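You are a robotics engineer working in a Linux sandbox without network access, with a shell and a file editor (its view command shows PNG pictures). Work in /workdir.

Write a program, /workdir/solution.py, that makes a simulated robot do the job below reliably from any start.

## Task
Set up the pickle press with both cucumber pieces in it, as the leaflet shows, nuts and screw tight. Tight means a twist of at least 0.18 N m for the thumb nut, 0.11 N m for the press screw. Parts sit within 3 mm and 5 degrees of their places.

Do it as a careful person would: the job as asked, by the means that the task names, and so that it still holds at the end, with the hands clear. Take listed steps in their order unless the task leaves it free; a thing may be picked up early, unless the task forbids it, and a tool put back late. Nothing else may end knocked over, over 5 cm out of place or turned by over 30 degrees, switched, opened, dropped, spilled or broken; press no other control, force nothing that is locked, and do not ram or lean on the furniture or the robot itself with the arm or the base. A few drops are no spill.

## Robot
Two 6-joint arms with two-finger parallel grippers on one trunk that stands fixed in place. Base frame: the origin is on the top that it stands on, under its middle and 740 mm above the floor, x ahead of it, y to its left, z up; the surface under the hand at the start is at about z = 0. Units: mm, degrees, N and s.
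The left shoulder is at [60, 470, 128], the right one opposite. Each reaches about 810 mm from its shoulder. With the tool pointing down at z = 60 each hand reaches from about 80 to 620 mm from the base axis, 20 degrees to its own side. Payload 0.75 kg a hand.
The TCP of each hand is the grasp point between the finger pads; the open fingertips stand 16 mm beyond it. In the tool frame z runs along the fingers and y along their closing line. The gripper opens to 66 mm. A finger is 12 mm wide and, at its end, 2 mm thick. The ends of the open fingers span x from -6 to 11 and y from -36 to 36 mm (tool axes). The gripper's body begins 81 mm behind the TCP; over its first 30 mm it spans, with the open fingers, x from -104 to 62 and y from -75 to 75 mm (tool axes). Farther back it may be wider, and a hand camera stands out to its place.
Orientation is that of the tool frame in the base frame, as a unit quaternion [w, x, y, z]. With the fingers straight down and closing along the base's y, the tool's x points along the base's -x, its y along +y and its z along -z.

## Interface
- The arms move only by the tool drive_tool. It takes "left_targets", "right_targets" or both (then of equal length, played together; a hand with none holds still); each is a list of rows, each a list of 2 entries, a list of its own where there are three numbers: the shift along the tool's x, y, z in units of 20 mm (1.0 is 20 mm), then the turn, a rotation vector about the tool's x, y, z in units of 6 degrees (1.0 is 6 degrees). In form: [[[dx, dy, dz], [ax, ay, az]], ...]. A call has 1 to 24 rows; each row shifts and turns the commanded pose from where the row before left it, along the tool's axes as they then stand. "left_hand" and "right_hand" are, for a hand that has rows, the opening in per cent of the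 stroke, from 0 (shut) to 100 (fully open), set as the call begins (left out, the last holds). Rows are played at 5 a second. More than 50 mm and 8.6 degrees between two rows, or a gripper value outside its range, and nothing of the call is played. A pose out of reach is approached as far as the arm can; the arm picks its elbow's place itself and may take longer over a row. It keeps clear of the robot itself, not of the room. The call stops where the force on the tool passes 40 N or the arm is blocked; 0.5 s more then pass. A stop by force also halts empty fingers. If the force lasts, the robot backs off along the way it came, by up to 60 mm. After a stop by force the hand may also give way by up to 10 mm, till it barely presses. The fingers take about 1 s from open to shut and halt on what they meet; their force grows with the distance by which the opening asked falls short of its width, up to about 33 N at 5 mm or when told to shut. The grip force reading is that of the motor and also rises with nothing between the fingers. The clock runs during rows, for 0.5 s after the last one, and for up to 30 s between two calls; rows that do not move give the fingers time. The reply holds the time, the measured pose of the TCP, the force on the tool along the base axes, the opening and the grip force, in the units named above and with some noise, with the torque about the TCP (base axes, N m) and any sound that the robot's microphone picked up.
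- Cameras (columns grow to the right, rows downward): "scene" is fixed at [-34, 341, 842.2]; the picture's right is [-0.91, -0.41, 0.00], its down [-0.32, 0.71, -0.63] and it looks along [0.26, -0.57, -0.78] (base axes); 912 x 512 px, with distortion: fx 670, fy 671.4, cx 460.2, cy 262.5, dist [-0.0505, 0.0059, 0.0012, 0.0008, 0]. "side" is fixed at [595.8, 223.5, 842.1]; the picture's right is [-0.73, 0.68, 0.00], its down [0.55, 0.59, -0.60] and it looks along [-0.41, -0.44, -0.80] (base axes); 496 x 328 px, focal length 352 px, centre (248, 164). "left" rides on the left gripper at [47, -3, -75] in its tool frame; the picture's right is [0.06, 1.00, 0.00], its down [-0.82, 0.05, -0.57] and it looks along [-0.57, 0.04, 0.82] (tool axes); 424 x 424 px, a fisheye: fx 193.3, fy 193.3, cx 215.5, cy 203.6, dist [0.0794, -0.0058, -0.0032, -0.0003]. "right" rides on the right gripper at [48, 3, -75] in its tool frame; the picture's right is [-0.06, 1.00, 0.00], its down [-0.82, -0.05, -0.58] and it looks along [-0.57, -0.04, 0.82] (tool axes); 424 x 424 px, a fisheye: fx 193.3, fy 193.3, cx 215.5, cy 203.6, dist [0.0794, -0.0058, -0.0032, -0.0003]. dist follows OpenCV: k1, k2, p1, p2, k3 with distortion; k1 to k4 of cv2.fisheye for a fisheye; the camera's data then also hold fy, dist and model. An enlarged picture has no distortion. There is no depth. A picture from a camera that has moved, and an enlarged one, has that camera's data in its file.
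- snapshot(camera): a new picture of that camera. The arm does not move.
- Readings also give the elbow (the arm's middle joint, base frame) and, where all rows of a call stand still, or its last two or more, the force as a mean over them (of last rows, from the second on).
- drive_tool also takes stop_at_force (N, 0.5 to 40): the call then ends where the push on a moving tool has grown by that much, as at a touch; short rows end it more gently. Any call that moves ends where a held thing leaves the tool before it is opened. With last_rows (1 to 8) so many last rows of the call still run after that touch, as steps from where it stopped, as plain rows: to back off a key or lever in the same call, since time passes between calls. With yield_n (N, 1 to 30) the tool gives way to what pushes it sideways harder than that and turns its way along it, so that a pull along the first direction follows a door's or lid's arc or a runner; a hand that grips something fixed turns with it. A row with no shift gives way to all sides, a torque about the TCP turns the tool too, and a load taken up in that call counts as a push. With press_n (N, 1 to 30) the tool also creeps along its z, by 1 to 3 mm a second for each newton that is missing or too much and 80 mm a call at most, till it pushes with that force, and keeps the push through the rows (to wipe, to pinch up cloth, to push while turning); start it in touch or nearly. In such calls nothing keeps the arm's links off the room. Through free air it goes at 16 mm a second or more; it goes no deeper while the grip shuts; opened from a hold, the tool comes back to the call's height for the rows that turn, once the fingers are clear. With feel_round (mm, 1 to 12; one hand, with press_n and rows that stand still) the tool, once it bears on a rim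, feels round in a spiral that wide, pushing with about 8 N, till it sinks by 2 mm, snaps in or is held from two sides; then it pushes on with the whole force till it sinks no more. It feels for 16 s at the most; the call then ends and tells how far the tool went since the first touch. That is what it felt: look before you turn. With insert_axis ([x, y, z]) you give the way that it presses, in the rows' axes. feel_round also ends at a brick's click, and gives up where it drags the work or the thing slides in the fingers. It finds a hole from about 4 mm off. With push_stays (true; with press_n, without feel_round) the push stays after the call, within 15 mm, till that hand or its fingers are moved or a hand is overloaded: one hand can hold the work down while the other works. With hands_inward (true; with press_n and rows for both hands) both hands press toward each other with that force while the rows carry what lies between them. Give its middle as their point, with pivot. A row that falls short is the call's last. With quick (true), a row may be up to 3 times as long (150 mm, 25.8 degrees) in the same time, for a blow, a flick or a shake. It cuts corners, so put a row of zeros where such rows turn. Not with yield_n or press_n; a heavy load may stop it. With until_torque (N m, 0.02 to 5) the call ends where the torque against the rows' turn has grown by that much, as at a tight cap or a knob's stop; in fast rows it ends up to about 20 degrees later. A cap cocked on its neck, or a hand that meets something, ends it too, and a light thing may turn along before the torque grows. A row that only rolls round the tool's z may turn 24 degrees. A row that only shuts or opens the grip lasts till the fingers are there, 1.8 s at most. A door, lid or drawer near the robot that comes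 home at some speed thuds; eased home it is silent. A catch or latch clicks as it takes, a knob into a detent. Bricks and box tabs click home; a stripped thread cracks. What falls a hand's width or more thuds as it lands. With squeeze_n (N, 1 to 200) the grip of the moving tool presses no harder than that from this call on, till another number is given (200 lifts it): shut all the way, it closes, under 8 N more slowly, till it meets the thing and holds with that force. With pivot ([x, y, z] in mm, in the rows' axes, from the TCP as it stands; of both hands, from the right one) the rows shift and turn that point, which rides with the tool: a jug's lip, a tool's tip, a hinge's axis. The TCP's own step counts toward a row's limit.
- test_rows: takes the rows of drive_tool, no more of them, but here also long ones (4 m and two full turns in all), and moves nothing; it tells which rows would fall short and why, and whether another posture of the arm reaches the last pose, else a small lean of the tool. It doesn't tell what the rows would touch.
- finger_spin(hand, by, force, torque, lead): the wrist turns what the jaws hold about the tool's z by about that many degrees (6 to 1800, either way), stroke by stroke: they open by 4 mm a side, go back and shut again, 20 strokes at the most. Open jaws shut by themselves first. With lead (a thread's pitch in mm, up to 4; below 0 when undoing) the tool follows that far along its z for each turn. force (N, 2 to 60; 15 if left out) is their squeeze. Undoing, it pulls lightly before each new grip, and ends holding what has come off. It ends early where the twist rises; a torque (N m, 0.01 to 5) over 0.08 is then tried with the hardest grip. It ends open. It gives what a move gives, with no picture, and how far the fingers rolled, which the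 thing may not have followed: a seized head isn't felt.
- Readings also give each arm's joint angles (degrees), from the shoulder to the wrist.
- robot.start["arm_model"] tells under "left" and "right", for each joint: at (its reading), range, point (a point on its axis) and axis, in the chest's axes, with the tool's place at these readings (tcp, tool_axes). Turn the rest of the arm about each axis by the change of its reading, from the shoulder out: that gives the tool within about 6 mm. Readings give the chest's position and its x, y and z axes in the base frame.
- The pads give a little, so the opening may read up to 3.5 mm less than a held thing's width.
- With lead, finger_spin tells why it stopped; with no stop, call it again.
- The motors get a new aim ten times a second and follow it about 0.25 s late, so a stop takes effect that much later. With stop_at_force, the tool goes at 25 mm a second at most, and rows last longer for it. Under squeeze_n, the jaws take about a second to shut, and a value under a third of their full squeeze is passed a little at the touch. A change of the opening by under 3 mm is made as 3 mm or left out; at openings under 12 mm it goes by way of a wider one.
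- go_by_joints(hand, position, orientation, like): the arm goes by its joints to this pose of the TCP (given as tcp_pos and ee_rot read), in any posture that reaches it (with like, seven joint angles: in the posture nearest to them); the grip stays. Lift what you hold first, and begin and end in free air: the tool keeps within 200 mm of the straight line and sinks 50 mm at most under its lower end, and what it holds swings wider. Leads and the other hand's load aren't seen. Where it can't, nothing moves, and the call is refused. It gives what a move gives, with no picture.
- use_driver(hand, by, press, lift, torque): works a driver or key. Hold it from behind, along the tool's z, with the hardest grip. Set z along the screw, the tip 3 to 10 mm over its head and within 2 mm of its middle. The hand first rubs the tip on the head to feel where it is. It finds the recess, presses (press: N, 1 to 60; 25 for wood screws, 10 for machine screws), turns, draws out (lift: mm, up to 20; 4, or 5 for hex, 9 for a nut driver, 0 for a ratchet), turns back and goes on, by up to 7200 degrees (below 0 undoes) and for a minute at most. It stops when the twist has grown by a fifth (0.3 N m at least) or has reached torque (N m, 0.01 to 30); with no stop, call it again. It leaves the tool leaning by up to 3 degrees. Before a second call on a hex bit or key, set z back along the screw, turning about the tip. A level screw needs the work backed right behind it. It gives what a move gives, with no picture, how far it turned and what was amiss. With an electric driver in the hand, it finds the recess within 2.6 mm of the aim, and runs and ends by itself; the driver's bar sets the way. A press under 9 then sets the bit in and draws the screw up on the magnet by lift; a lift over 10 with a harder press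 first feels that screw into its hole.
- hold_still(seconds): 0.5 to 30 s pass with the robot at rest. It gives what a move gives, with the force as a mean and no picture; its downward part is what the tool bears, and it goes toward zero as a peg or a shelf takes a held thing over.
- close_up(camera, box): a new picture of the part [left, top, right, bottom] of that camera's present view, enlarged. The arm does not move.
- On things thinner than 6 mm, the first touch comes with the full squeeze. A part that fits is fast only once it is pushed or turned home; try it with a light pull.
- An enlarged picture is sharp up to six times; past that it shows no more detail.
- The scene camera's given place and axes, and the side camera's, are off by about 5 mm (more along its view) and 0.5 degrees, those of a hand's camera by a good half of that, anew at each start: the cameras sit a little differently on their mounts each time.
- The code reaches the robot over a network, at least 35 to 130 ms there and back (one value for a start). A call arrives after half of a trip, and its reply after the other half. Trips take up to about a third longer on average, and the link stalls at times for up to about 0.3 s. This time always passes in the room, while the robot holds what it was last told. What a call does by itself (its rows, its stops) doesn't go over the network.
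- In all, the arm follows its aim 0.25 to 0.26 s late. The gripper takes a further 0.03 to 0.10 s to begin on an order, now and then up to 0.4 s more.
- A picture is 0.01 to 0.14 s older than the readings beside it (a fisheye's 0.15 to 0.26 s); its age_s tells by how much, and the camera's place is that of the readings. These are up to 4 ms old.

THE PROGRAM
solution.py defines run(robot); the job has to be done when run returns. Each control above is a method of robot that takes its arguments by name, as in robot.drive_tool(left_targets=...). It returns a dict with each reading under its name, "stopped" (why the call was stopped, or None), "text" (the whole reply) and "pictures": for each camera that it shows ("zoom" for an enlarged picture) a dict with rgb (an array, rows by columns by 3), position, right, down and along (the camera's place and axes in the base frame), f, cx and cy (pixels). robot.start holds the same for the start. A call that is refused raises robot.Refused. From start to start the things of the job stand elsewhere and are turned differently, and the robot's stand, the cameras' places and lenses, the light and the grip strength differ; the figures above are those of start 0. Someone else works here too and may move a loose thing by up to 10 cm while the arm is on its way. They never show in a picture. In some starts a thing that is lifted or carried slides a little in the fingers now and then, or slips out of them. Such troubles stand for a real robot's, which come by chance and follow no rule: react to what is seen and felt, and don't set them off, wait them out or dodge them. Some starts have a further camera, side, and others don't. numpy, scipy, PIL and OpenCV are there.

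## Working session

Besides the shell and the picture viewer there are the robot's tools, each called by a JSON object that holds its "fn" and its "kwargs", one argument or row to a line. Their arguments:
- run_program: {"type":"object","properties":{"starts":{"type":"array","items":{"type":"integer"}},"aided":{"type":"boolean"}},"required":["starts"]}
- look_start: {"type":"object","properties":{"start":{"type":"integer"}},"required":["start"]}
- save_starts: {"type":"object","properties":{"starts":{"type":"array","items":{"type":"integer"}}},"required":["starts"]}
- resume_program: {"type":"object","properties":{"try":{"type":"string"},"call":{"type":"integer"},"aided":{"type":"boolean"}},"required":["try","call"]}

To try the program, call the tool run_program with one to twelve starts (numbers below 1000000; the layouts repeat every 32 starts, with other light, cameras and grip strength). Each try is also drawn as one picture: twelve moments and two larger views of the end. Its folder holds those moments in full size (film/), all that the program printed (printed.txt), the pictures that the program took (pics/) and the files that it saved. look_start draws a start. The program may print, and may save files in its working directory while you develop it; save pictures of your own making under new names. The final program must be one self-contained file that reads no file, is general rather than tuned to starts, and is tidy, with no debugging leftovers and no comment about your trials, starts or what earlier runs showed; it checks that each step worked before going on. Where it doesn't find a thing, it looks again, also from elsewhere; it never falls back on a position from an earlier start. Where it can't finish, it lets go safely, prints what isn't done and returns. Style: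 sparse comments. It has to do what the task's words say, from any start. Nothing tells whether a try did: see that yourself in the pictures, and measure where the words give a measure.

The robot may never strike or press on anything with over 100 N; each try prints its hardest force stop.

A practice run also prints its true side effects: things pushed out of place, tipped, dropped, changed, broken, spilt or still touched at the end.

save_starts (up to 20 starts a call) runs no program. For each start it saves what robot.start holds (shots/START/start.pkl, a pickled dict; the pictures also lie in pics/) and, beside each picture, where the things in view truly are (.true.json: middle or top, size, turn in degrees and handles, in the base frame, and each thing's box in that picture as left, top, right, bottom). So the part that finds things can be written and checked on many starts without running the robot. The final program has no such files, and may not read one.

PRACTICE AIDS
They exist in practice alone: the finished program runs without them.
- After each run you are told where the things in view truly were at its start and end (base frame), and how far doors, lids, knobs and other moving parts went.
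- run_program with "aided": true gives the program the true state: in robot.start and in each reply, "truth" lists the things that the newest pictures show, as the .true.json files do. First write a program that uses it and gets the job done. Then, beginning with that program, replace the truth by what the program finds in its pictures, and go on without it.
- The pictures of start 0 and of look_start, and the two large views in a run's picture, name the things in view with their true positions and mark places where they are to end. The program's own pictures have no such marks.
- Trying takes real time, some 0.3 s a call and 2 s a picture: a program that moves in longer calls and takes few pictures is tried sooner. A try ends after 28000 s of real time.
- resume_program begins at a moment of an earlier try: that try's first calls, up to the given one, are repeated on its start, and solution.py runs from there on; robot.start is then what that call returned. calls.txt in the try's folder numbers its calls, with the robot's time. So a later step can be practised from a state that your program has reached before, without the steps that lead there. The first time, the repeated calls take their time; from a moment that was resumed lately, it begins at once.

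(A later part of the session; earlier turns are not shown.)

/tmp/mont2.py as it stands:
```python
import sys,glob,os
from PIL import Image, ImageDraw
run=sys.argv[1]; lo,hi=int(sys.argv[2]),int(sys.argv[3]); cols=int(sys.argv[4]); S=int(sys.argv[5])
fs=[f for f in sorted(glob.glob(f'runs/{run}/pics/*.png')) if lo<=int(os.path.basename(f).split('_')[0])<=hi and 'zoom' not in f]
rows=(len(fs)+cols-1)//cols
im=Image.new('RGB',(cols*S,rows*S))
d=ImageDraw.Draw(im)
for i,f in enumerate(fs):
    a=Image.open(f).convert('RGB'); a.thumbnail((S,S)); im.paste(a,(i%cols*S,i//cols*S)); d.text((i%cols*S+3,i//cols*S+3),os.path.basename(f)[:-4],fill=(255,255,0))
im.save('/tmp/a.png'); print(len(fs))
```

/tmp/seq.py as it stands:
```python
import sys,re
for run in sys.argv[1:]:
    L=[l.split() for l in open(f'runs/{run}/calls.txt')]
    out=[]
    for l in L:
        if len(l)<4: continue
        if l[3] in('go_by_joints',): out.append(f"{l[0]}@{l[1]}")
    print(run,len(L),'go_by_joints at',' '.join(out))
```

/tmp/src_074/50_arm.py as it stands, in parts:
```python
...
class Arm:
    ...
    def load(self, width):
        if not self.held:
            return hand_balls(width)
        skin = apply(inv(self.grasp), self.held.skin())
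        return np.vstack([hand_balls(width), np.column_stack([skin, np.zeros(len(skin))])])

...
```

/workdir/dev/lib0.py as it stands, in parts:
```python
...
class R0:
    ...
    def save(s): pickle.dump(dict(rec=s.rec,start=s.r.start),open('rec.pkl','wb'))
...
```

{"fn": "run_program", "kwargs": {
  "starts": [280,257,259,260,262,264,270,273,275,276,278,287]
}}

```text
start 280: the program ran to its end; ended at 891 s after 557 calls; force stops 0; side effects: none; picture: runs/074_start280/film.png
truly, at the start (base frame, mm): enamel dish middle [470.0, 185.0, 25.0], turned 2.0 degrees; cucumber piece middle [154.0, 39.0, 15.0], turned 114.0 degrees; cucumber piece middle [443.0, 51.0, 15.0], turned -28.0 degrees; drop lid middle [433.0, -372.0, 15.0], turned 123.0 degrees; yoke bar middle [272.0, -104.0, 8.0], turned -91.0 degrees; thumb nut middle [143.0, -237.0, 8.0], turned -111.0 degrees; thumb nut middle [218.0, -379.0, 8.0], turned -35.0 degrees; press screw middle [146.0, -113.0, 21.0], turned -1.0 degrees; bamboo board middle [275.0, 95.0, 5.0], turned -90.0 degrees; press frame middle [395.0, -120.0, 62.0], turned -90.0 degrees; screw stand middle [300.0, -298.0, 11.0], turned -90.0 degrees; new cartridge middle [335.0, 300.0, 38.0], turned 90.0 degrees; leaflet middle [614.0, -120.0, 133.0], turned -90.0 degrees; lock knob middle [355.0, 470.0, 159.0], turned -90.0 degrees; sealing collar middle [355.0, 470.0, 116.0], turned -90.0 degrees; filter housing middle [355.0, 470.0, 87.0], turned 90.0 degrees
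truly, at the end (base frame, mm): enamel dish middle [370.0, -105.0, 47.0], turned -117.0 degrees; cucumber piece middle [353.0, -99.0, 41.0], turned 64.0 degrees; cucumber piece middle [380.0, -113.0, 41.0], turned -115.0 degrees; drop lid middle [368.0, -102.0, 71.0], turned 63.0 degrees; yoke bar middle [370.0, -105.0, 100.0], turned -117.0 degrees; thumb nut middle [329.0, -186.0, 116.0], turned 153.0 degrees; thumb nut middle [411.0, -25.0, 116.0], turned -62.0 degrees; press screw middle [370.0, -105.0, 117.0], turned 124.0 degrees; lock knob middle [355.0, 470.0, 159.0], turned -90.0 degrees; filter housing middle [355.0, 470.0, 87.0], turned 90.0 degrees; stained cartridge middle [355.0, 470.0, 70.0], turned 90.0 degrees; new cartridge middle [335.0, 300.0, 38.0], turned 90.0 degrees; screw stand middle [300.0, -298.0, 11.0], turned -90.0 degrees; leaflet middle [614.0, 500.0, 133.0], turned -90.0 degrees; steel tray middle [335.0, 660.0, 14.0], turned -90.0 degrees; press frame middle [370.0, -105.0, 62.0], turned -117.0 degrees
The pickle press is set up.

start 257: the program ran to its end; ended at 791 s after 466 calls; force stops 0; side effects: none; picture: runs/074_start257/film.png
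truly, at the start (base frame, mm): enamel dish middle [323.0, 177.0, 25.0], turned -119.0 degrees; cucumber piece middle [42.0, 169.0, 18.0], turned -164.0 degrees; cucumber piece middle [152.0, 192.0, 22.0], turned -39.0 degrees; drop lid middle [340.0, -340.0, 15.0], turned -84.0 degrees; yoke bar middle [126.0, 14.0, 8.0], turned 65.0 degrees; thumb nut middle [158.0, -370.0, 8.0], turned -143.0 degrees; thumb nut middle [13.0, -309.0, 8.0], turned -44.0 degrees; press screw middle [79.0, -168.0, 21.0], turned -45.0 degrees; leaflet middle [517.0, -62.0, 133.0], turned -91.0 degrees; new cartridge middle [235.0, 350.0, 38.0], turned 90.0 degrees; press frame middle [295.0, -70.0, 62.0], turned -90.0 degrees; bamboo board middle [133.0, 215.0, 5.0], turned -53.0 degrees; screw stand middle [200.0, -248.0, 11.0], turned -90.0 degrees; lock knob middle [255.0, 520.0, 159.0], turned -117.0 degrees; sealing collar middle [255.0, 520.0, 116.0], turned -90.0 degrees; filter housing middle [256.0, 521.0, 87.0], turned 107.0 degrees
truly, at the end (base frame, mm): enamel dish middle [293.0, -69.0, 47.0], turned -91.0 degrees; cucumber piece middle [272.0, -68.0, 41.0], turned -90.0 degrees; cucumber piece middle [317.0, -70.0, 41.0], turned -91.0 degrees; drop lid middle [294.0, -70.0, 71.0], turned -91.0 degrees; yoke bar middle [294.0, -68.0, 100.0], turned 88.0 degrees; thumb nut middle [297.0, 21.0, 116.0], turned -95.0 degrees; thumb nut middle [292.0, -159.0, 116.0], turned -91.0 degrees; press screw middle [294.0, -68.0, 117.0], turned -141.0 degrees; lock knob middle [255.0, 520.0, 159.0], turned -117.0 degrees; filter housing middle [256.0, 521.0, 87.0], turned 107.0 degrees; stained cartridge middle [255.0, 520.0, 70.0], turned 90.0 degrees; new cartridge middle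 [235.0, 350.0, 38.0], turned 90.0 degrees; screw stand middle [200.0, -248.0, 11.0], turned -90.0 degrees; leaflet middle [514.0, 550.0, 133.0], turned -90.0 degrees; bamboo board middle [132.0, 214.0, 5.0], turned -52.0 degrees; press frame middle [294.0, -69.0, 62.0], turned -91.0 degrees
The pickle press is set up.

start 259: the program ran to its end; ended at 832 s after 507 calls; force stops 0; side effects: none; picture: runs/074_start259/film.png
truly, at the start (base frame, mm): enamel dish middle [447.0, 219.0, 25.0], turned 10.0 degrees; cucumber piece middle [245.0, 263.0, 15.0], turned -2.0 degrees; cucumber piece middle [350.0, 109.0, 15.0], turned 171.0 degrees; drop lid middle [298.0, -360.0, 15.0], turned 17.0 degrees; yoke bar middle [235.0, -72.0, 8.0], turned -90.0 degrees; thumb nut middle [133.0, -34.0, 8.0], turned 127.0 degrees; thumb nut middle [103.0, -342.0, 8.0], turned 59.0 degrees; press screw middle [128.0, -222.0, 21.0], turned 118.0 degrees; screw stand middle [250.0, -248.0, 11.0], turned -90.0 degrees; bamboo board middle [225.0, 145.0, 5.0], turned -90.0 degrees; leaflet middle [552.0, -112.0, 133.0], turned -90.0 degrees; press frame middle [345.0, -70.0, 62.0], turned -90.0 degrees; new cartridge middle [285.0, 350.0, 38.0], turned 90.0 degrees; lock knob middle [305.0, 520.0, 159.0], turned -90.0 degrees; sealing collar middle [305.0, 520.0, 116.0], turned -90.0 degrees; filter housing middle [305.0, 520.0, 87.0], turned 90.0 degrees
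truly, at the end (base frame, mm): enamel dish middle [345.0, -64.0, 47.0], turned -90.0 degrees; cucumber piece middle [369.0, -56.0, 41.0], turned -90.0 degrees; cucumber piece middle [322.0, -60.0, 41.0], turned 90.0 degrees; drop lid middle [345.0, -64.0, 71.0], turned 90.0 degrees; yoke bar middle [347.0, -65.0, 100.0], turned -90.0 degrees; thumb nut middle [346.0, -155.0, 116.0], turned 59.0 degrees; thumb nut middle [346.0, 25.0, 116.0], turned 68.0 degrees; press screw middle [347.0, -65.0, 117.0], turned -171.0 degrees; lock knob middle [305.0, 520.0, 159.0], turned -90.0 degrees; filter housing middle [305.0, 520.0, 87.0], turned 90.0 degrees; stained cartridge middle [305.0, 520.0, 70.0], turned 90.0 degrees; new cartridge middle [285.0, 350.0, 38.0], turned 90.0 degrees; screw stand middle [250.0, -248.0, 11.0], turned -90.0 degrees; leaflet middle [564.0, 550.0, 133.0], turned -90.0 degrees; bamboo board middle [225.0, 145.0, 5.0], turned -90.0 degrees; leaflet middle [552.0, -112.0, 133.0], turned -90.0 degrees
The pickle press is set up.

start 260: the program ran to its end; ended at 957 s after 545 calls; force stops 0; side effects: none; picture: runs/074_start260/film.png
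truly, at the start (base frame, mm): enamel dish middle [419.0, 180.0, 25.0], turned -105.0 degrees; cucumber piece middle [124.0, 195.0, 15.0], turned -19.0 degrees; cucumber piece middle [140.0, 22.0, 15.0], turned 1.0 degrees; drop lid middle [406.0, -305.0, 15.0], turned 77.0 degrees; yoke bar middle [169.0, -270.0, 8.0], turned -91.0 degrees; thumb nut middle [288.0, -329.0, 8.0], turned 16.0 degrees; thumb nut middle [226.0, -117.0, 8.0], turned -148.0 degrees; press screw middle [129.0, -75.0, 21.0], turned 155.0 degrees; bamboo board middle [275.0, 145.0, 5.0], turned -90.0 degrees; press frame middle [395.0, -70.0, 62.0], turned -90.0 degrees; screw stand middle [300.0, -248.0, 11.0], turned -90.0 degrees; leaflet middle [614.0, -70.0, 133.0], turned -90.0 degrees; new cartridge middle [335.0, 350.0, 38.0], turned 90.0 degrees
truly, at the end (base frame, mm): enamel dish middle [396.0, -65.0, 47.0], turned -89.0 degrees; cucumber piece middle [375.0, -66.0, 41.0], turned -87.0 degrees; cucumber piece middle [420.0, -64.0, 41.0], turned 91.0 degrees; drop lid middle [397.0, -65.0, 71.0], turned 92.0 degrees; yoke bar middle [398.0, -64.0, 100.0], turned -89.0 degrees; thumb nut middle [400.0, -154.0, 116.0], turned -47.0 degrees; thumb nut middle [395.0, 25.0, 116.0], turned -154.0 degrees; press screw middle [398.0, -64.0, 117.0], turned -43.0 degrees; lock knob middle [355.0, 520.0, 159.0], turned -90.0 degrees; filter housing middle [355.0, 520.0, 87.0], turned 90.0 degrees; new cartridge middle [335.0, 350.0, 38.0], turned 90.0 degrees; stained cartridge middle [355.0, 520.0, 70.0], turned 90.0 degrees; screw stand middle [300.0, -248.0, 11.0], turned -90.0 degrees; bamboo board middle [275.0, 145.0, 5.0], turned -90.0 degrees; leaflet middle [613.0, 550.0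, 133.0], turned -90.0 degrees; steel tray middle [335.0, 710.0, 14.0], turned -90.0 degrees
The pickle press is set up.

start 262: the program ran to its end; ended at 772 s after 458 calls; force stops 0; side effects: none; picture: runs/074_start262/film.png
truly, at the start (base frame, mm): enamel dish middle [426.0, 114.0, 25.0], turned -89.0 degrees; cucumber piece middle [201.0, 192.0, 19.0], turned 96.0 degrees; cucumber piece middle [119.0, 44.0, 15.0], turned -121.0 degrees; drop lid middle [244.0, -466.0, 15.0], turned -161.0 degrees; yoke bar middle [224.0, -151.0, 8.0], turned -90.0 degrees; thumb nut middle [161.0, -117.0, 8.0], turned 104.0 degrees; thumb nut middle [149.0, -205.0, 8.0], turned 44.0 degrees; press screw middle [82.0, -301.0, 21.0], turned 115.0 degrees; bamboo board middle [256.0, 103.0, 5.0], turned -96.0 degrees; press frame middle [345.0, -120.0, 62.0], turned -90.0 degrees; screw stand middle [250.0, -298.0, 11.0], turned -90.0 degrees; new cartridge middle [285.0, 300.0, 38.0], turned 90.0 degrees; leaflet middle [547.0, -192.0, 133.0], turned -95.0 degrees; lock knob middle [305.0, 470.0, 159.0], turned -90.0 degrees; filter housing middle [305.0, 470.0, 87.0], turned 90.0 degrees
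truly, at the end (base frame, mm): enamel dish middle [331.0, -122.0, 47.0], turned -87.0 degrees; cucumber piece middle [309.0, -123.0, 41.0], turned 94.0 degrees; cucumber piece middle [355.0, -120.0, 41.0], turned -87.0 degrees; drop lid middle [332.0, -122.0, 71.0], turned -87.0 degrees; yoke bar middle [331.0, -121.0, 100.0], turned -87.0 degrees; thumb nut middle [328.0, -32.0, 116.0], turned 83.0 degrees; thumb nut middle [335.0, -212.0, 116.0], turned -71.0 degrees; press screw middle [331.0, -121.0, 117.0], turned -167.0 degrees; lock knob middle [305.0, 470.0, 159.0], turned -90.0 degrees; filter housing middle [305.0, 470.0, 87.0], turned 90.0 degrees; stained cartridge middle [305.0, 470.0, 70.0], turned 90.0 degrees; new cartridge middle [285.0, 300.0, 38.0], turned 90.0 degrees; screw stand middle [250.0, -298.0, 11.0], turned -90.0 degrees; leaflet middle [564.0, 500.0, 133.0], turned -90.0 degrees; leaflet middle [547.0, -192.0, 133.0], turned -95.0 degrees; press frame middle [331.0, -122.0, 62.0], turned -87.0 degrees
The pickle press is set up.

start 264: the program ran to its end; ended at 783 s after 477 calls; force stops 0; side effects: none; picture: runs/074_start264/film.png
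truly, at the start (base frame, mm): enamel dish middle [368.0, 158.0, 25.0], turned -91.0 degrees; cucumber piece middle [146.0, -24.0, 15.0], turned -86.0 degrees; cucumber piece middle [120.0, 158.0, 21.0], turned 94.0 degrees; drop lid middle [428.0, -347.0, 15.0], turned -34.0 degrees; yoke bar middle [97.0, -253.0, 8.0], turned 75.0 degrees; thumb nut middle [329.0, -390.0, 8.0], turned -5.0 degrees; thumb nut middle [204.0, -138.0, 8.0], turned 122.0 degrees; press screw middle [228.0, -25.0, 21.0], turned -110.0 degrees; screw stand middle [250.0, -248.0, 11.0], turned -90.0 degrees; press frame middle [345.0, -70.0, 62.0], turned -90.0 degrees; leaflet middle [555.0, -53.0, 133.0], turned -90.0 degrees; bamboo board middle [124.0, 114.0, 5.0], turned -82.0 degrees; new cartridge middle [285.0, 350.0, 38.0], turned 90.0 degrees; lock knob middle [305.0, 520.0, 159.0], turned -90.0 degrees; filter housing middle [305.0, 520.0, 87.0], turned 90.0 degrees
truly, at the end (base frame, mm): enamel dish middle [346.0, -65.0, 47.0], turned -90.0 degrees; cucumber piece middle [370.0, -63.0, 41.0], turned -90.0 degrees; cucumber piece middle [321.0, -66.0, 41.0], turned 90.0 degrees; drop lid middle [345.0, -65.0, 71.0], turned 90.0 degrees; yoke bar middle [347.0, -64.0, 100.0], turned 90.0 degrees; thumb nut middle [346.0, 25.0, 116.0], turned 50.0 degrees; thumb nut middle [347.0, -155.0, 116.0], turned 102.0 degrees; press screw middle [347.0, -64.0, 117.0], turned 54.0 degrees; lock knob middle [305.0, 520.0, 159.0], turned -90.0 degrees; filter housing middle [305.0, 520.0, 87.0], turned 90.0 degrees; stained cartridge middle [305.0, 520.0, 70.0], turned 90.0 degrees; new cartridge middle [285.0, 350.0, 38.0], turned 90.0 degrees; screw stand middle [250.0, -248.0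, 11.0], turned -90.0 degrees; leaflet middle [563.0, 550.0, 133.0], turned -90.0 degrees; steel tray middle [285.0, 710.0, 14.0], turned -90.0 degrees; press frame middle [347.0, -65.0, 62.0], turned -90.0 degrees
The pickle press is set up.

start 270: the program ran to its end; ended at 801 s after 488 calls; force stops 0; side effects: none; picture: runs/074_start270/film.png
truly, at the start (base frame, mm): enamel dish middle [389.0, 214.0, 25.0], turned 67.0 degrees; cucumber piece middle [121.0, -57.0, 15.0], turned -87.0 degrees; cucumber piece middle [197.0, 142.0, 21.0], turned -101.0 degrees; drop lid middle [120.0, -284.0, 15.0], turned 98.0 degrees; yoke bar middle [382.0, -320.0, 8.0], turned 89.0 degrees; thumb nut middle [327.0, -243.0, 8.0], turned 162.0 degrees; thumb nut middle [221.0, 44.0, 8.0], turned -33.0 degrees; press screw middle [276.0, -354.0, 21.0], turned 113.0 degrees; press frame middle [345.0, -70.0, 62.0], turned -90.0 degrees; leaflet middle [564.0, -70.0, 133.0], turned -90.0 degrees; screw stand middle [250.0, -248.0, 11.0], turned -90.0 degrees; bamboo board middle [167.0, 148.0, 5.0], turned -101.0 degrees; new cartridge middle [285.0, 350.0, 38.0], turned 90.0 degrees; lock knob middle [305.0, 520.0, 159.0], turned -90.0 degrees; sealing collar middle [305.0, 520.0, 116.0], turned -90.0 degrees; filter housing middle [305.0, 520.0, 87.0], turned 90.0 degrees
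truly, at the end (base frame, mm): enamel dish middle [352.0, -62.0, 47.0], turned 88.0 degrees; cucumber piece middle [376.0, -60.0, 41.0], turned -92.0 degrees; cucumber piece middle [330.0, -62.0, 41.0], turned -91.0 degrees; drop lid middle [352.0, -63.0, 71.0], turned 88.0 degrees; yoke bar middle [352.0, -62.0, 100.0], turned 88.0 degrees; thumb nut middle [348.0, -153.0, 116.0], turned 132.0 degrees; thumb nut middle [355.0, 27.0, 116.0], turned -44.0 degrees; press screw middle [352.0, -62.0, 117.0], turned -46.0 degrees; lock knob middle [305.0, 520.0, 159.0], turned -90.0 degrees; filter housing middle [305.0, 520.0, 87.0], turned 90.0 degrees; new cartridge middle [285.0, 350.0, 38.0], turned 90.0 degrees; stained cartridge middle [305.0, 520.0, 70.0], turned 90.0 degrees; screw stand middle [250.0, -248.0, 11.0], turned -90.0 degrees; leaflet middle [564.0, 550.0, 133.0], turned -90.0 degrees; bamboo board middle [167.0, 148.0, 5.0], turned -101.0 degrees; press frame middle [351.0, -63.0, 62.0], turned -92.0 degrees
The pickle press is set up.

start 273: the program ran to its end; ended at 776 s after 467 calls; force stops 0; side effects: none; picture: runs/074_start273/film.png
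truly, at the start (base frame, mm): enamel dish middle [366.0, 168.0, 25.0], turned -104.0 degrees; cucumber piece middle [145.0, -5.0, 15.0], turned -60.0 degrees; cucumber piece middle [102.0, 187.0, 15.0], turned -115.0 degrees; drop lid middle [465.0, -397.0, 15.0], turned 146.0 degrees; yoke bar middle [50.0, -222.0, 8.0], turned -175.0 degrees; thumb nut middle [218.0, -2.0, 8.0], turned -7.0 degrees; thumb nut middle [159.0, -99.0, 8.0], turned 132.0 degrees; press screw middle [281.0, -278.0, 21.0], turned 67.0 degrees; press frame middle [345.0, -120.0, 62.0], turned -90.0 degrees; bamboo board middle [225.0, 95.0, 5.0], turned -90.0 degrees; new cartridge middle [285.0, 300.0, 38.0], turned 90.0 degrees; leaflet middle [559.0, -68.0, 133.0], turned -91.0 degrees; screw stand middle [257.0, -318.0, 11.0], turned -86.0 degrees; lock knob middle [305.0, 470.0, 159.0], turned -90.0 degrees; sealing collar middle [305.0, 470.0, 116.0], turned -90.0 degrees; filter housing middle [305.0, 470.0, 87.0], turned 90.0 degrees
truly, at the end (base frame, mm): enamel dish middle [333.0, -115.0, 47.0], turned -91.0 degrees; cucumber piece middle [310.0, -113.0, 41.0], turned -91.0 degrees; cucumber piece middle [357.0, -106.0, 41.0], turned -91.0 degrees; drop lid middle [333.0, -115.0, 71.0], turned 89.0 degrees; yoke bar middle [333.0, -116.0, 100.0], turned 89.0 degrees; thumb nut middle [335.0, -26.0, 116.0], turned -54.0 degrees; thumb nut middle [333.0, -206.0, 116.0], turned 73.0 degrees; press screw middle [333.0, -116.0, 117.0], turned -55.0 degrees; lock knob middle [305.0, 470.0, 159.0], turned -90.0 degrees; filter housing middle [305.0, 470.0, 87.0], turned 90.0 degrees; stained cartridge middle [305.0, 470.0, 70.0], turned 90.0 degrees; new cartridge middle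 [285.0, 300.0, 38.0], turned 90.0 degrees; screw stand middle [257.0, -318.0, 11.0], turned -86.0 degrees; leaflet middle [564.0, 500.0, 133.0], turned -90.0 degrees; press frame middle [334.0, -116.0, 62.0], turned -91.0 degrees; bamboo board middle [225.0, 95.0, 5.0], turned -90.0 degrees
The pickle press is set up.

start 275: the program ran to its end; ended at 797 s after 469 calls; force stops 0; side effects: none; picture: runs/074_start275/film.png
truly, at the start (base frame, mm): enamel dish middle [425.0, 180.0, 25.0], turned -28.0 degrees; cucumber piece middle [145.0, -124.0, 15.0], turned 110.0 degrees; cucumber piece middle [105.0, 152.0, 21.0], turned 119.0 degrees; drop lid middle [385.0, -280.0, 15.0], turned 96.0 degrees; yoke bar middle [229.0, -59.0, 8.0], turned -99.0 degrees; thumb nut middle [132.0, -331.0, 8.0], turned -131.0 degrees; thumb nut middle [259.0, -361.0, 8.0], turned 80.0 degrees; press screw middle [228.0, -273.0, 16.0], turned 178.0 degrees; press frame middle [345.0, -70.0, 62.0], turned -90.0 degrees; screw stand middle [288.0, -245.0, 11.0], turned -63.0 degrees; leaflet middle [563.0, -120.0, 133.0], turned -88.0 degrees; bamboo board middle [148.0, 138.0, 5.0], turned -58.0 degrees; new cartridge middle [285.0, 350.0, 38.0], turned 90.0 degrees; lock knob middle [305.0, 520.0, 159.0], turned -90.0 degrees; sealing collar middle [305.0, 520.0, 116.0], turned -90.0 degrees; filter housing middle [305.0, 520.0, 87.0], turned 90.0 degrees
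truly, at the end (base frame, mm): enamel dish middle [344.0, -64.0, 47.0], turned -88.0 degrees; cucumber piece middle [367.0, -66.0, 41.0], turned 92.0 degrees; cucumber piece middle [320.0, -64.0, 41.0], turned -88.0 degrees; drop lid middle [345.0, -65.0, 71.0], turned 93.0 degrees; yoke bar middle [345.0, -64.0, 100.0], turned -88.0 degrees; thumb nut middle [341.0, 25.0, 116.0], turned -99.0 degrees; thumb nut middle [349.0, -155.0, 116.0], turned 72.0 degrees; press screw middle [345.0, -64.0, 117.0], turned -78.0 degrees; lock knob middle [305.0, 520.0, 159.0], turned -90.0 degrees; filter housing middle [305.0, 520.0, 87.0], turned 90.0 degrees; stained cartridge middle [305.0, 520.0, 70.0], turned 90.0 degrees; new cartridge middle [285.0, 350.0, 38.0], turned 90.0 degrees; screw stand middle [288.0, -245.0, 11.0], turned -63.0 degrees; leaflet middle [563.0, 550.0, 133.0], turned -90.0 degrees; bamboo board middle [149.0, 138.0, 5.0], turned -58.0 degrees; leaflet middle [563.0, -120.0, 133.0], turned -88.0 degrees
The pickle press is set up.

start 276: the program ran to its end; ended at 809 s after 475 calls; force stops 0; side effects: none; picture: runs/074_start276/film.png
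truly, at the start (base frame, mm): enamel dish middle [437.0, 248.0, 25.0], turned -13.0 degrees; cucumber piece middle [187.0, 299.0, 15.0], turned 11.0 degrees; cucumber piece middle [119.0, 61.0, 15.0], turned -92.0 degrees; drop lid middle [422.0, -343.0, 15.0], turned -3.0 degrees; yoke bar middle [277.0, -32.0, 8.0], turned -82.0 degrees; thumb nut middle [198.0, -341.0, 8.0], turned -155.0 degrees; thumb nut middle [151.0, -251.0, 8.0], turned 76.0 degrees; press screw middle [148.0, -46.0, 21.0], turned 166.0 degrees; screw stand middle [300.0, -248.0, 11.0], turned -90.0 degrees; bamboo board middle [252.0, 168.0, 5.0], turned -52.0 degrees; press frame middle [395.0, -70.0, 62.0], turned -90.0 degrees; new cartridge middle [335.0, 350.0, 38.0], turned 90.0 degrees; leaflet middle [602.0, -59.0, 133.0], turned -89.0 degrees; lock knob middle [355.0, 520.0, 159.0], turned -90.0 degrees; sealing collar middle [355.0, 520.0, 116.0], turned -90.0 degrees; filter housing middle [355.0, 520.0, 87.0], turned 90.0 degrees
truly, at the end (base frame, mm): enamel dish middle [395.0, -63.0, 47.0], turned -90.0 degrees; cucumber piece middle [419.0, -51.0, 41.0], turned -90.0 degrees; cucumber piece middle [371.0, -63.0, 41.0], turned -90.0 degrees; drop lid middle [396.0, -62.0, 71.0], turned 91.0 degrees; yoke bar middle [396.0, -63.0, 100.0], turned -90.0 degrees; thumb nut middle [397.0, -153.0, 116.0], turned -174.0 degrees; thumb nut middle [395.0, 27.0, 116.0], turned -69.0 degrees; press screw middle [396.0, -63.0, 117.0], turned 135.0 degrees; lock knob middle [355.0, 520.0, 159.0], turned -90.0 degrees; filter housing middle [355.0, 520.0, 87.0], turned 90.0 degrees; new cartridge middle [335.0, 350.0, 38.0], turned 90.0 degrees; stained cartridge middle [355.0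, 520.0, 70.0], turned 90.0 degrees; screw stand middle [300.0, -248.0, 11.0], turned -90.0 degrees; bamboo board middle [252.0, 168.0, 5.0], turned -52.0 degrees; leaflet middle [614.0, 550.0, 133.0], turned -90.0 degrees; steel tray middle [335.0, 710.0, 14.0], turned -90.0 degrees
The pickle press is set up.

start 278: the program ran to its end; ended at 806 s after 492 calls; force stops 0; side effects: none; picture: runs/074_start278/film.png
truly, at the start (base frame, mm): enamel dish middle [416.0, 164.0, 25.0], turned 85.0 degrees; cucumber piece middle [144.0, 121.0, 15.0], turned -66.0 degrees; cucumber piece middle [243.0, -49.0, 15.0], turned -50.0 degrees; drop lid middle [282.0, -460.0, 15.0], turned 91.0 degrees; yoke bar middle [246.0, -317.0, 8.0], turned 180.0 degrees; thumb nut middle [447.0, -326.0, 8.0], turned -62.0 degrees; thumb nut middle [190.0, -244.0, 8.0], turned -156.0 degrees; press screw middle [403.0, -243.0, 21.0], turned 73.0 degrees; press frame middle [395.0, -70.0, 62.0], turned -90.0 degrees; bamboo board middle [275.0, 145.0, 5.0], turned -90.0 degrees; screw stand middle [300.0, -248.0, 11.0], turned -90.0 degrees; leaflet middle [592.0, -160.0, 133.0], turned -91.0 degrees; new cartridge middle [335.0, 350.0, 38.0], turned 90.0 degrees
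truly, at the end (base frame, mm): enamel dish middle [402.0, -58.0, 47.0], turned 89.0 degrees; cucumber piece middle [381.0, -56.0, 41.0], turned -91.0 degrees; cucumber piece middle [427.0, -56.0, 41.0], turned -91.0 degrees; drop lid middle [403.0, -58.0, 71.0], turned 89.0 degrees; yoke bar middle [403.0, -58.0, 100.0], turned -91.0 degrees; thumb nut middle [401.0, -148.0, 116.0], turned -80.0 degrees; thumb nut middle [404.0, 32.0, 116.0], turned -160.0 degrees; press screw middle [403.0, -58.0, 117.0], turned -166.0 degrees; lock knob middle [355.0, 520.0, 159.0], turned -90.0 degrees; filter housing middle [355.0, 520.0, 87.0], turned 90.0 degrees; new cartridge middle [335.0, 350.0, 38.0], turned 90.0 degrees; stained cartridge middle [355.0, 520.0, 70.0], turned 90.0 degrees; screw stand middle [300.0, -248.0, 11.0], turned -90.0 degrees; bamboo board middle [275.0, 145.0, 5.0], turned -90.0 degrees; leaflet middle [614.0, 550.0, 133.0], turned -90.0 degrees; leaflet middle [592.0, -160.0, 133.0], turned -91.0 degrees
The pickle press is set up.

start 287: the program ran to its end; ended at 842 s after 522 calls; force stops 0; side effects: none; picture: runs/074_start287/film.png
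truly, at the start (base frame, mm): enamel dish middle [444.0, 149.0, 25.0], turned -85.0 degrees; cucumber piece middle [264.0, 93.0, 21.0], turned -91.0 degrees; cucumber piece middle [219.0, -137.0, 15.0], turned 112.0 degrees; drop lid middle [154.0, -318.0, 15.0], turned -79.0 degrees; yoke bar middle [97.0, -35.0, 8.0], turned -89.0 degrees; thumb nut middle [315.0, -408.0, 8.0], turned -14.0 degrees; thumb nut middle [382.0, -525.0, 8.0], turned 115.0 degrees; press screw middle [433.0, -416.0, 21.0], turned -39.0 degrees; lock knob middle [355.0, 470.0, 159.0], turned -90.0 degrees; filter housing middle [355.0, 470.0, 87.0], turned 90.0 degrees; stained cartridge middle [355.0, 470.0, 70.0], turned 90.0 degrees; screw stand middle [300.0, -298.0, 11.0], turned -90.0 degrees; leaflet middle [614.0, 500.0, 133.0], turned -90.0 degrees; new cartridge middle [335.0, 300.0, 38.0], turned 90.0 degrees; steel tray middle [335.0, 660.0, 14.0], turned -90.0 degrees; press frame middle [395.0, -120.0, 62.0], turned -90.0 degrees
truly, at the end (base frame, mm): enamel dish middle [370.0, -121.0, 47.0], turned -93.0 degrees; cucumber piece middle [346.0, -115.0, 41.0], turned 87.0 degrees; cucumber piece middle [393.0, -121.0, 41.0], turned 87.0 degrees; drop lid middle [370.0, -121.0, 71.0], turned -93.0 degrees; yoke bar middle [370.0, -121.0, 100.0], turned -93.0 degrees; thumb nut middle [366.0, -211.0, 116.0], turned -56.0 degrees; thumb nut middle [376.0, -31.0, 116.0], turned 165.0 degrees; press screw middle [370.0, -121.0, 117.0], turned -163.0 degrees; lock knob middle [355.0, 470.0, 159.0], turned -90.0 degrees; filter housing middle [355.0, 470.0, 87.0], turned 90.0 degrees; stained cartridge middle [355.0, 470.0, 70.0], turned 90.0 degrees; new cartridge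 middle [335.0, 300.0, 38.0], turned 90.0 degrees; screw stand middle [300.0, -298.0, 11.0], turned -90.0 degrees; leaflet middle [614.0, 500.0, 133.0], turned -90.0 degrees; press frame middle [371.0, -121.0, 62.0], turned -93.0 degrees; steel tray middle [335.0, 660.0, 14.0], turned -90.0 degrees
The pickle press is set up.
```

```bash
cd /workdir; python3 /tmp/seq.py $(cd runs; ls -d 074_*); python3 /tmp/mont2.py 074_start280 61 999 10 190
```

```text
074_start257 466 go_by_joints at 1@0.8 3@3.2 253@448.4 365@621.5 451@774.2
074_start259 507 go_by_joints at 1@0.8 3@4.0 261@455.2 390@652.0 485@809.4
074_start260 545 go_by_joints at 1@0.9 3@3.4 297@563.7 421@770.6 521@929.9
074_start262 458 go_by_joints at 1@0.8 3@3.6 259@459.8 345@596.9 438@751.3
074_start264 477 go_by_joints at 1@0.8 3@3.9 251@452.6 355@607.0 452@758.1
074_start270 488 go_by_joints at 1@0.8 3@4.6 262@468.8 372@634.6 467@779.4
074_start273 467 go_by_joints at 1@0.8 3@4.0 261@455.9 358@607.7 446@755.0
074_start275 469 go_by_joints at 1@0.8 3@4.5 238@428.7 352@612.8 445@771.0 465@790.4
074_start276 475 go_by_joints at 1@0.8 3@4.6 258@455.3 369@639.1 453@782.7
074_start278 492 go_by_joints at 1@0.8 3@3.1 254@439.4 361@609.4 466@780.5
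074_start280 557 go_by_joints at 1@0.8 3@3.5 60@128.4 326@547.5 424@694.8 508@827.1 542@865.5
074_start287 522 go_by_joints at 1@0.8 3@3.1 258@440.7 391@640.6 502@821.5
78
```

View /tmp/a.png

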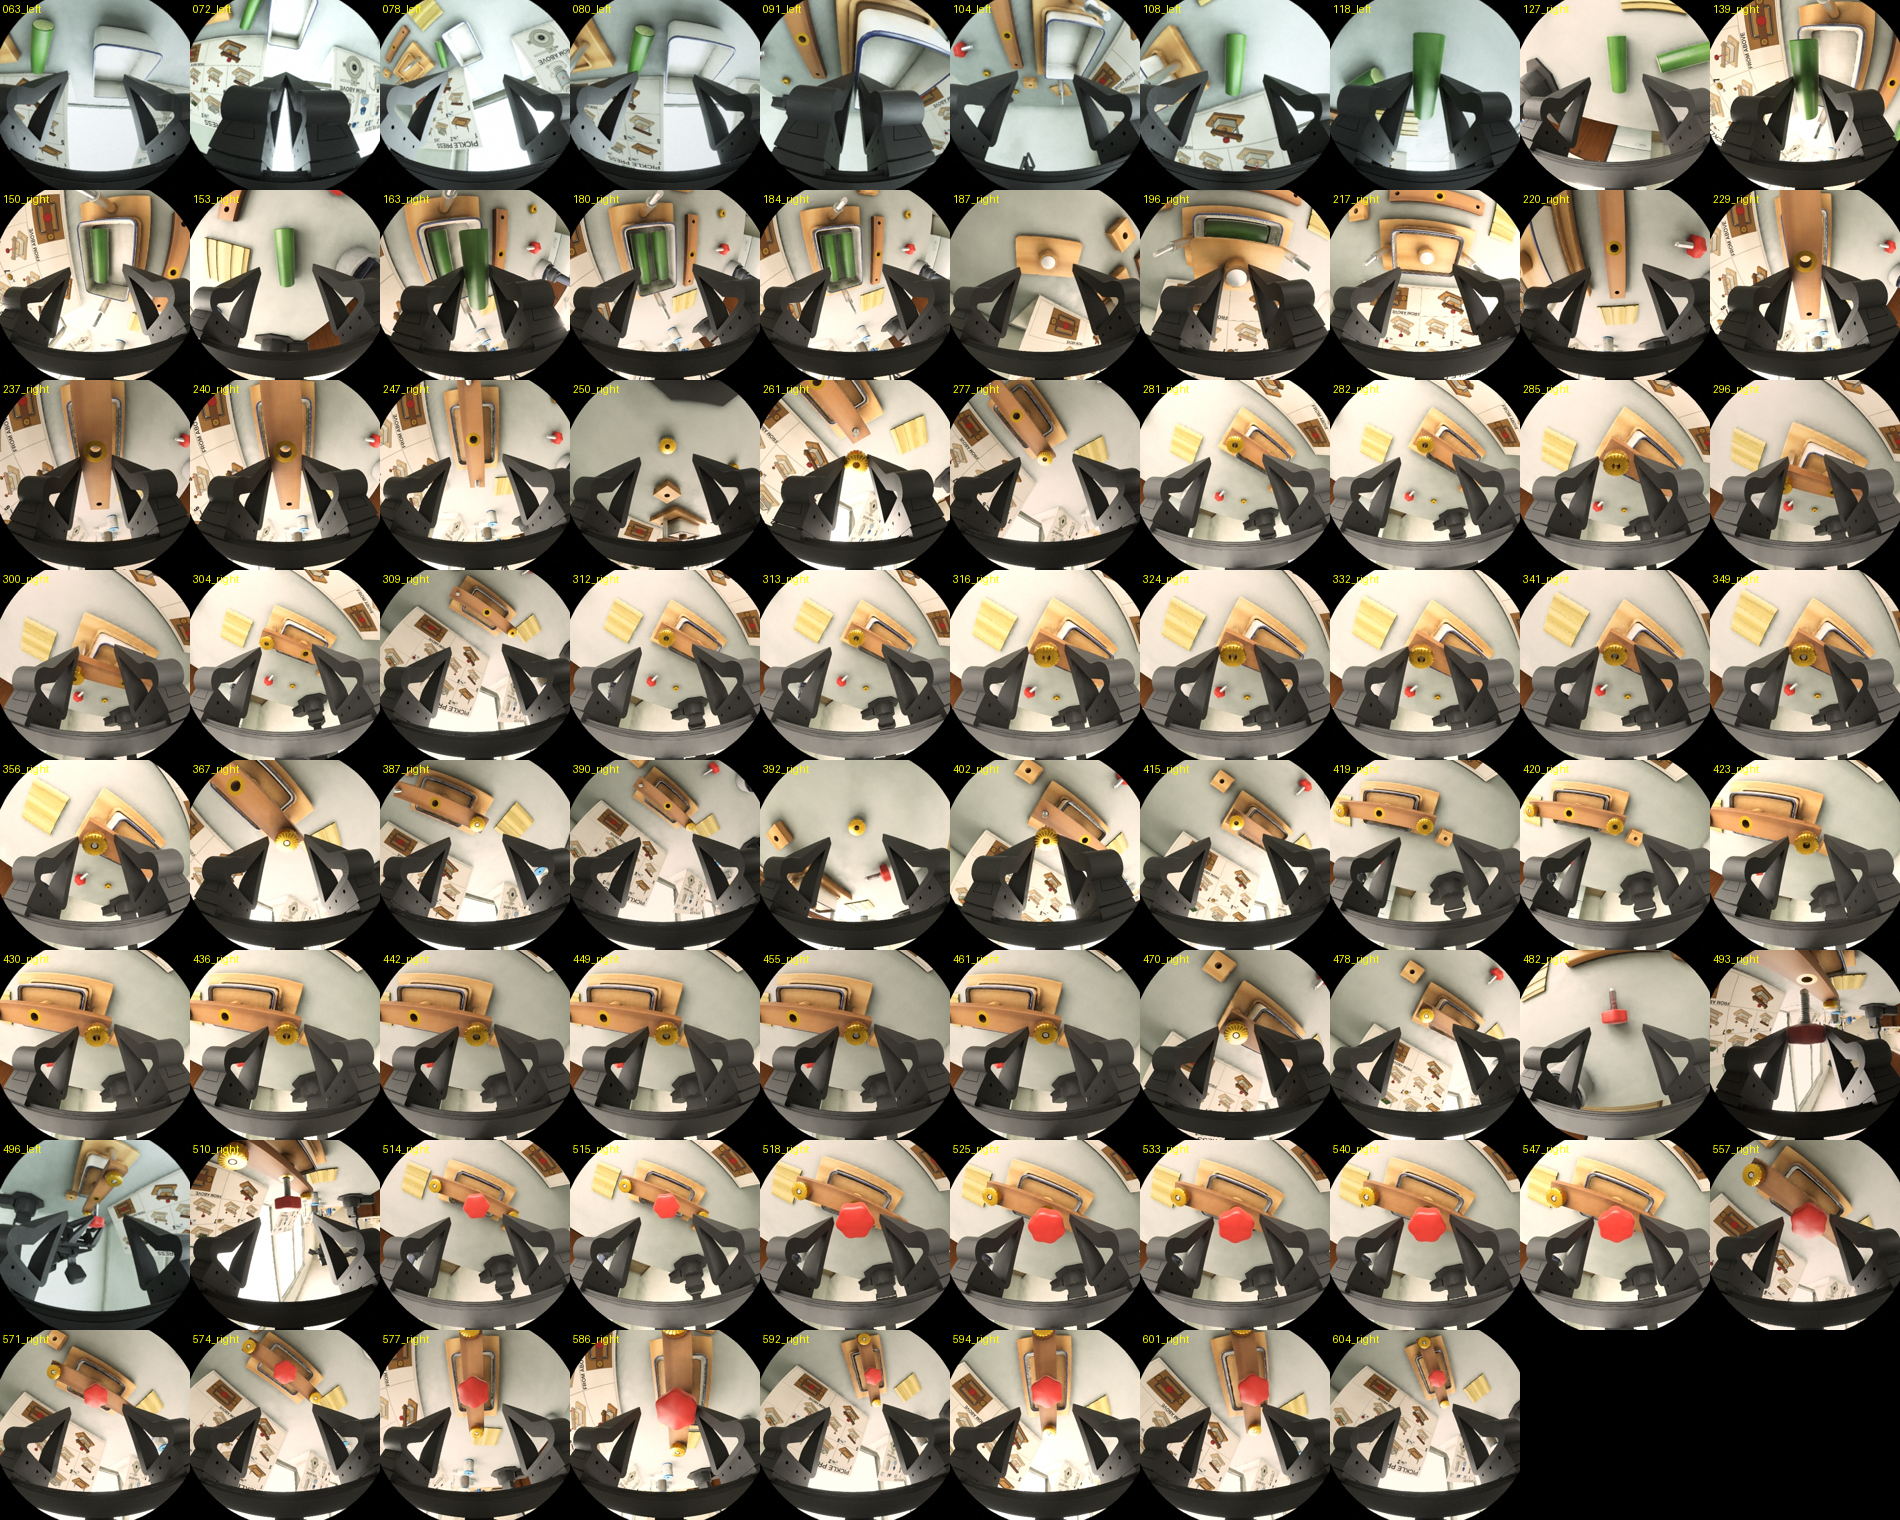

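```bash
cd /workdir; sed -n 255,290p runs/074_start280/calls.txt | tr '\n' ';'; python3 - <<'E'
from PIL import Image, ImageDraw
import json
fs=['277_right','278_zoom','282_right','285_right','296_right','300_right','304_right','316_right']
S=424; im=Image.new('RGB',(4*S,2*S)); d=ImageDraw.Draw(im)
for i,f in enumerate(fs):
    a=Image.open(f'/workdir/runs/074_start280/pics/{f}.png').convert('RGB'); a.thumbnail((S,S)); im.paste(a,(i%4*S,i//4*S)); d.text((i%4*S+3,i//4*S+3),f,fill=(255,255,0))
    j=json.load(open(f'/workdir/runs/074_start280/pics/{f}.json')); print(f,j.get('position'),j.get('along'))
im.save('/tmp/a.png')
E
```

```text
255 426.1 s drive_tool;256 427.4 s drive_tool;257 428.6 s drive_tool;258 429.8 s drive_tool;259 430.9 s drive_tool;260 434.9 s drive_tool;261 434.9 s snapshot;262 435.9 s drive_tool;263 437.1 s drive_tool;264 438.4 s drive_tool;265 438.5 s snapshot;266 439.9 s drive_tool;267 441.3 s drive_tool;268 443.1 s drive_tool;269 443.1 s snapshot;270 443.1 s close_up;271 448.7 s drive_tool;272 450.4 s drive_tool;273 450.5 s snapshot;274 458.6 s drive_tool;275 460.6 s drive_tool;276 460.6 s snapshot;277 460.7 s snapshot;278 462.6 s drive_tool;279 463.9 s drive_tool;280 464.0 s snapshot;281 465.2 s drive_tool;282 466.4 s drive_tool;283 467.7 s drive_tool;284 468.6 s drive_tool;285 472.0 s drive_tool;286 475.9 s drive_tool;287 476.0 s snapshot;288 477.2 s drive_tool;289 478.6 s drive_tool;290 479.5 s drive_tool;277_right [358.9, -84.1, 266.4] [0.284, 0.4762, -0.8322]
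278_zoom [358.9, -84.1, 266.4] [0.284, 0.4762, -0.8322]
282_right [432.3, -16.5, 255.7] [-0.5341, -0.2685, -0.8016]
285_right [435.8, -12.2, 202.4] [-0.5432, -0.2716, -0.7944]
296_right [437.7, -13.4, 200.3] [-0.5516, -0.2744, -0.7877]
300_right [435.6, -10.6, 199.6] [-0.5467, -0.2719, -0.792]
304_right [425.8, -24.2, 273.3] [-0.5403, -0.2798, -0.7936]
316_right [389.5, 0.3, 201.7] [-0.5165, -0.3046, -0.8003]
```

View /tmp/a.png

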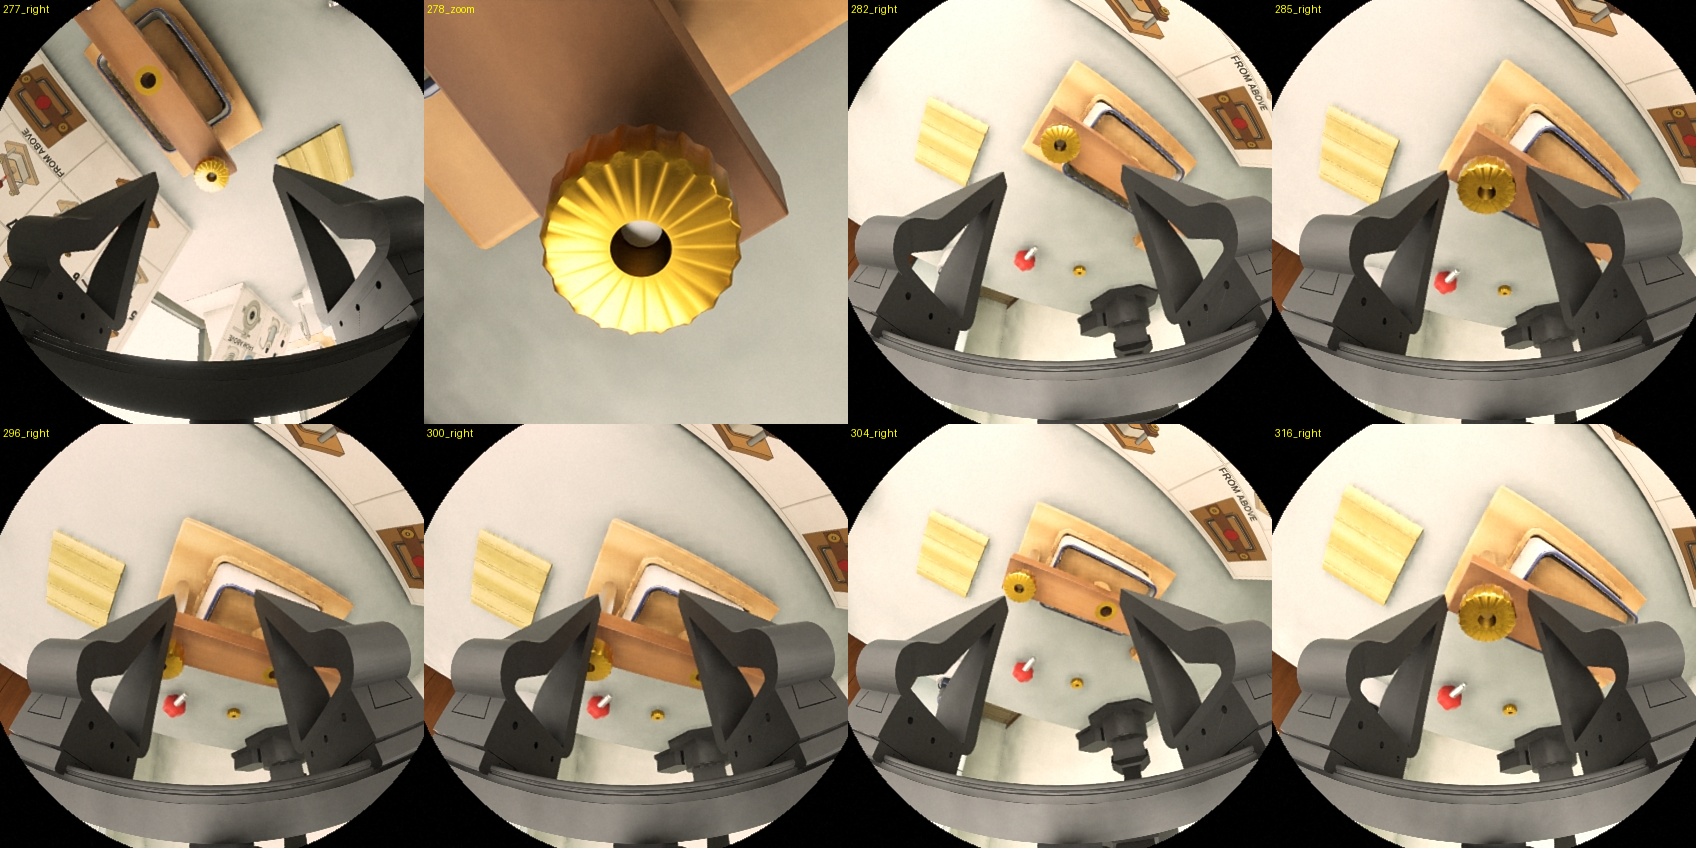

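```bash
cd /workdir; python3 - <<'E'
import glob,os
run='074_start280'
P=[os.path.basename(f)[:-4] for f in sorted(glob.glob(f'runs/{run}/pics/*.png'))][4:]
L=[l.split() for l in open(f'runs/{run}/calls.txt')]
it=iter(P); prev=0
for l in L:
    p=next(it) if l[3] in('snapshot','close_up') else ''
    if 238<=int(l[0])<=280 or int(l[0])>520: print(l[0],l[1],f'+{float(l[1])-prev:.1f}',l[3][:5],p,end=' | ')
    prev=float(l[1])
E
```

```text
238 401.2 +2.1 drive  | 239 402.4 +1.2 drive  | 240 403.8 +1.4 drive  | 241 405.5 +1.7 drive  | 242 407.3 +1.8 drive  | 243 407.3 +0.0 snaps 277_right | 244 407.4 +0.1 close 278_zoom | 245 413.0 +5.6 drive  | 246 414.8 +1.8 drive  | 247 414.8 +0.0 snaps 281_right | 248 414.9 +0.1 snaps 282_right | 249 417.0 +2.1 drive  | 250 418.4 +1.4 drive  | 251 418.4 +0.0 snaps 285_right | 252 419.6 +1.2 drive  | 253 421.0 +1.4 drive  | 254 421.9 +0.9 drive  | 255 426.1 +4.2 drive  | 256 427.4 +1.3 drive  | 257 428.6 +1.2 drive  | 258 429.8 +1.2 drive  | 259 430.9 +1.1 drive  | 260 434.9 +4.0 drive  | 261 434.9 +0.0 snaps 296_right | 262 435.9 +1.0 drive  | 263 437.1 +1.2 drive  | 264 438.4 +1.3 drive  | 265 438.5 +0.1 snaps 300_right | 266 439.9 +1.4 drive  | 267 441.3 +1.4 drive  | 268 443.1 +1.8 drive  | 269 443.1 +0.0 snaps 304_right | 270 443.1 +0.0 close 305_zoom | 271 448.7 +5.6 drive  | 272 450.4 +1.7 drive  | 273 450.5 +0.1 snaps 309_right | 274 458.6 +8.1 drive  | 275 460.6 +2.0 drive  | 276 460.6 +0.0 snaps 312_right | 277 460.7 +0.1 snaps 313_right | 278 462.6 +1.9 drive  | 279 463.9 +1.3 drive  | 280 464.0 +0.1 snaps 316_right | 521 838.9 +1.2 drive  | 522 840.4 +1.5 drive  | 523 842.0 +1.6 drive  | 524 842.0 +0.0 snaps 571_right | 525 842.1 +0.1 close 572_zoom | 526 844.4 +2.3 drive  | 527 844.5 +0.1 snaps 574_right | 528 844.5 +0.0 close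 575_zoom | 529 848.3 +3.8 drive  | 530 848.4 +0.1 snaps 577_right | 531 850.4 +2.0 drive  | 532 851.6 +1.2 drive  | 533 852.9 +1.3 drive  | 534 855.9 +3.0 drive  | 535 857.2 +1.3 drive  | 536 858.8 +1.6 drive  | 537 860.3 +1.5 drive  | 538 860.4 +0.1 snaps 586_right | 539 860.4 +0.0 close 587_zoom | 540 863.4 +3.0 drive  | 541 864.8 +1.4 drive  | 542 865.5 +0.7 go_by  | 543 868.1 +2.6 drive  | 544 868.1 +0.0 snaps 592_right | 545 872.6 +4.5 drive  | 546 872.7 +0.1 snaps 594_right | 547 874.9 +2.2 drive  | 548 876.3 +1.4 drive  | 549 879.0 +2.7 drive  | 550 880.2 +1.2 drive  | 551 881.7 +1.5 drive  | 552 883.3 +1.6 drive  | 553 883.3 +0.0 snaps 601_right | 554 883.4 +0.1 close 602_zoom | 555 886.1 +2.7 drive  | 556 886.1 +0.0 snaps 604_right | 557 890.8 +4.7 drive  | 
```

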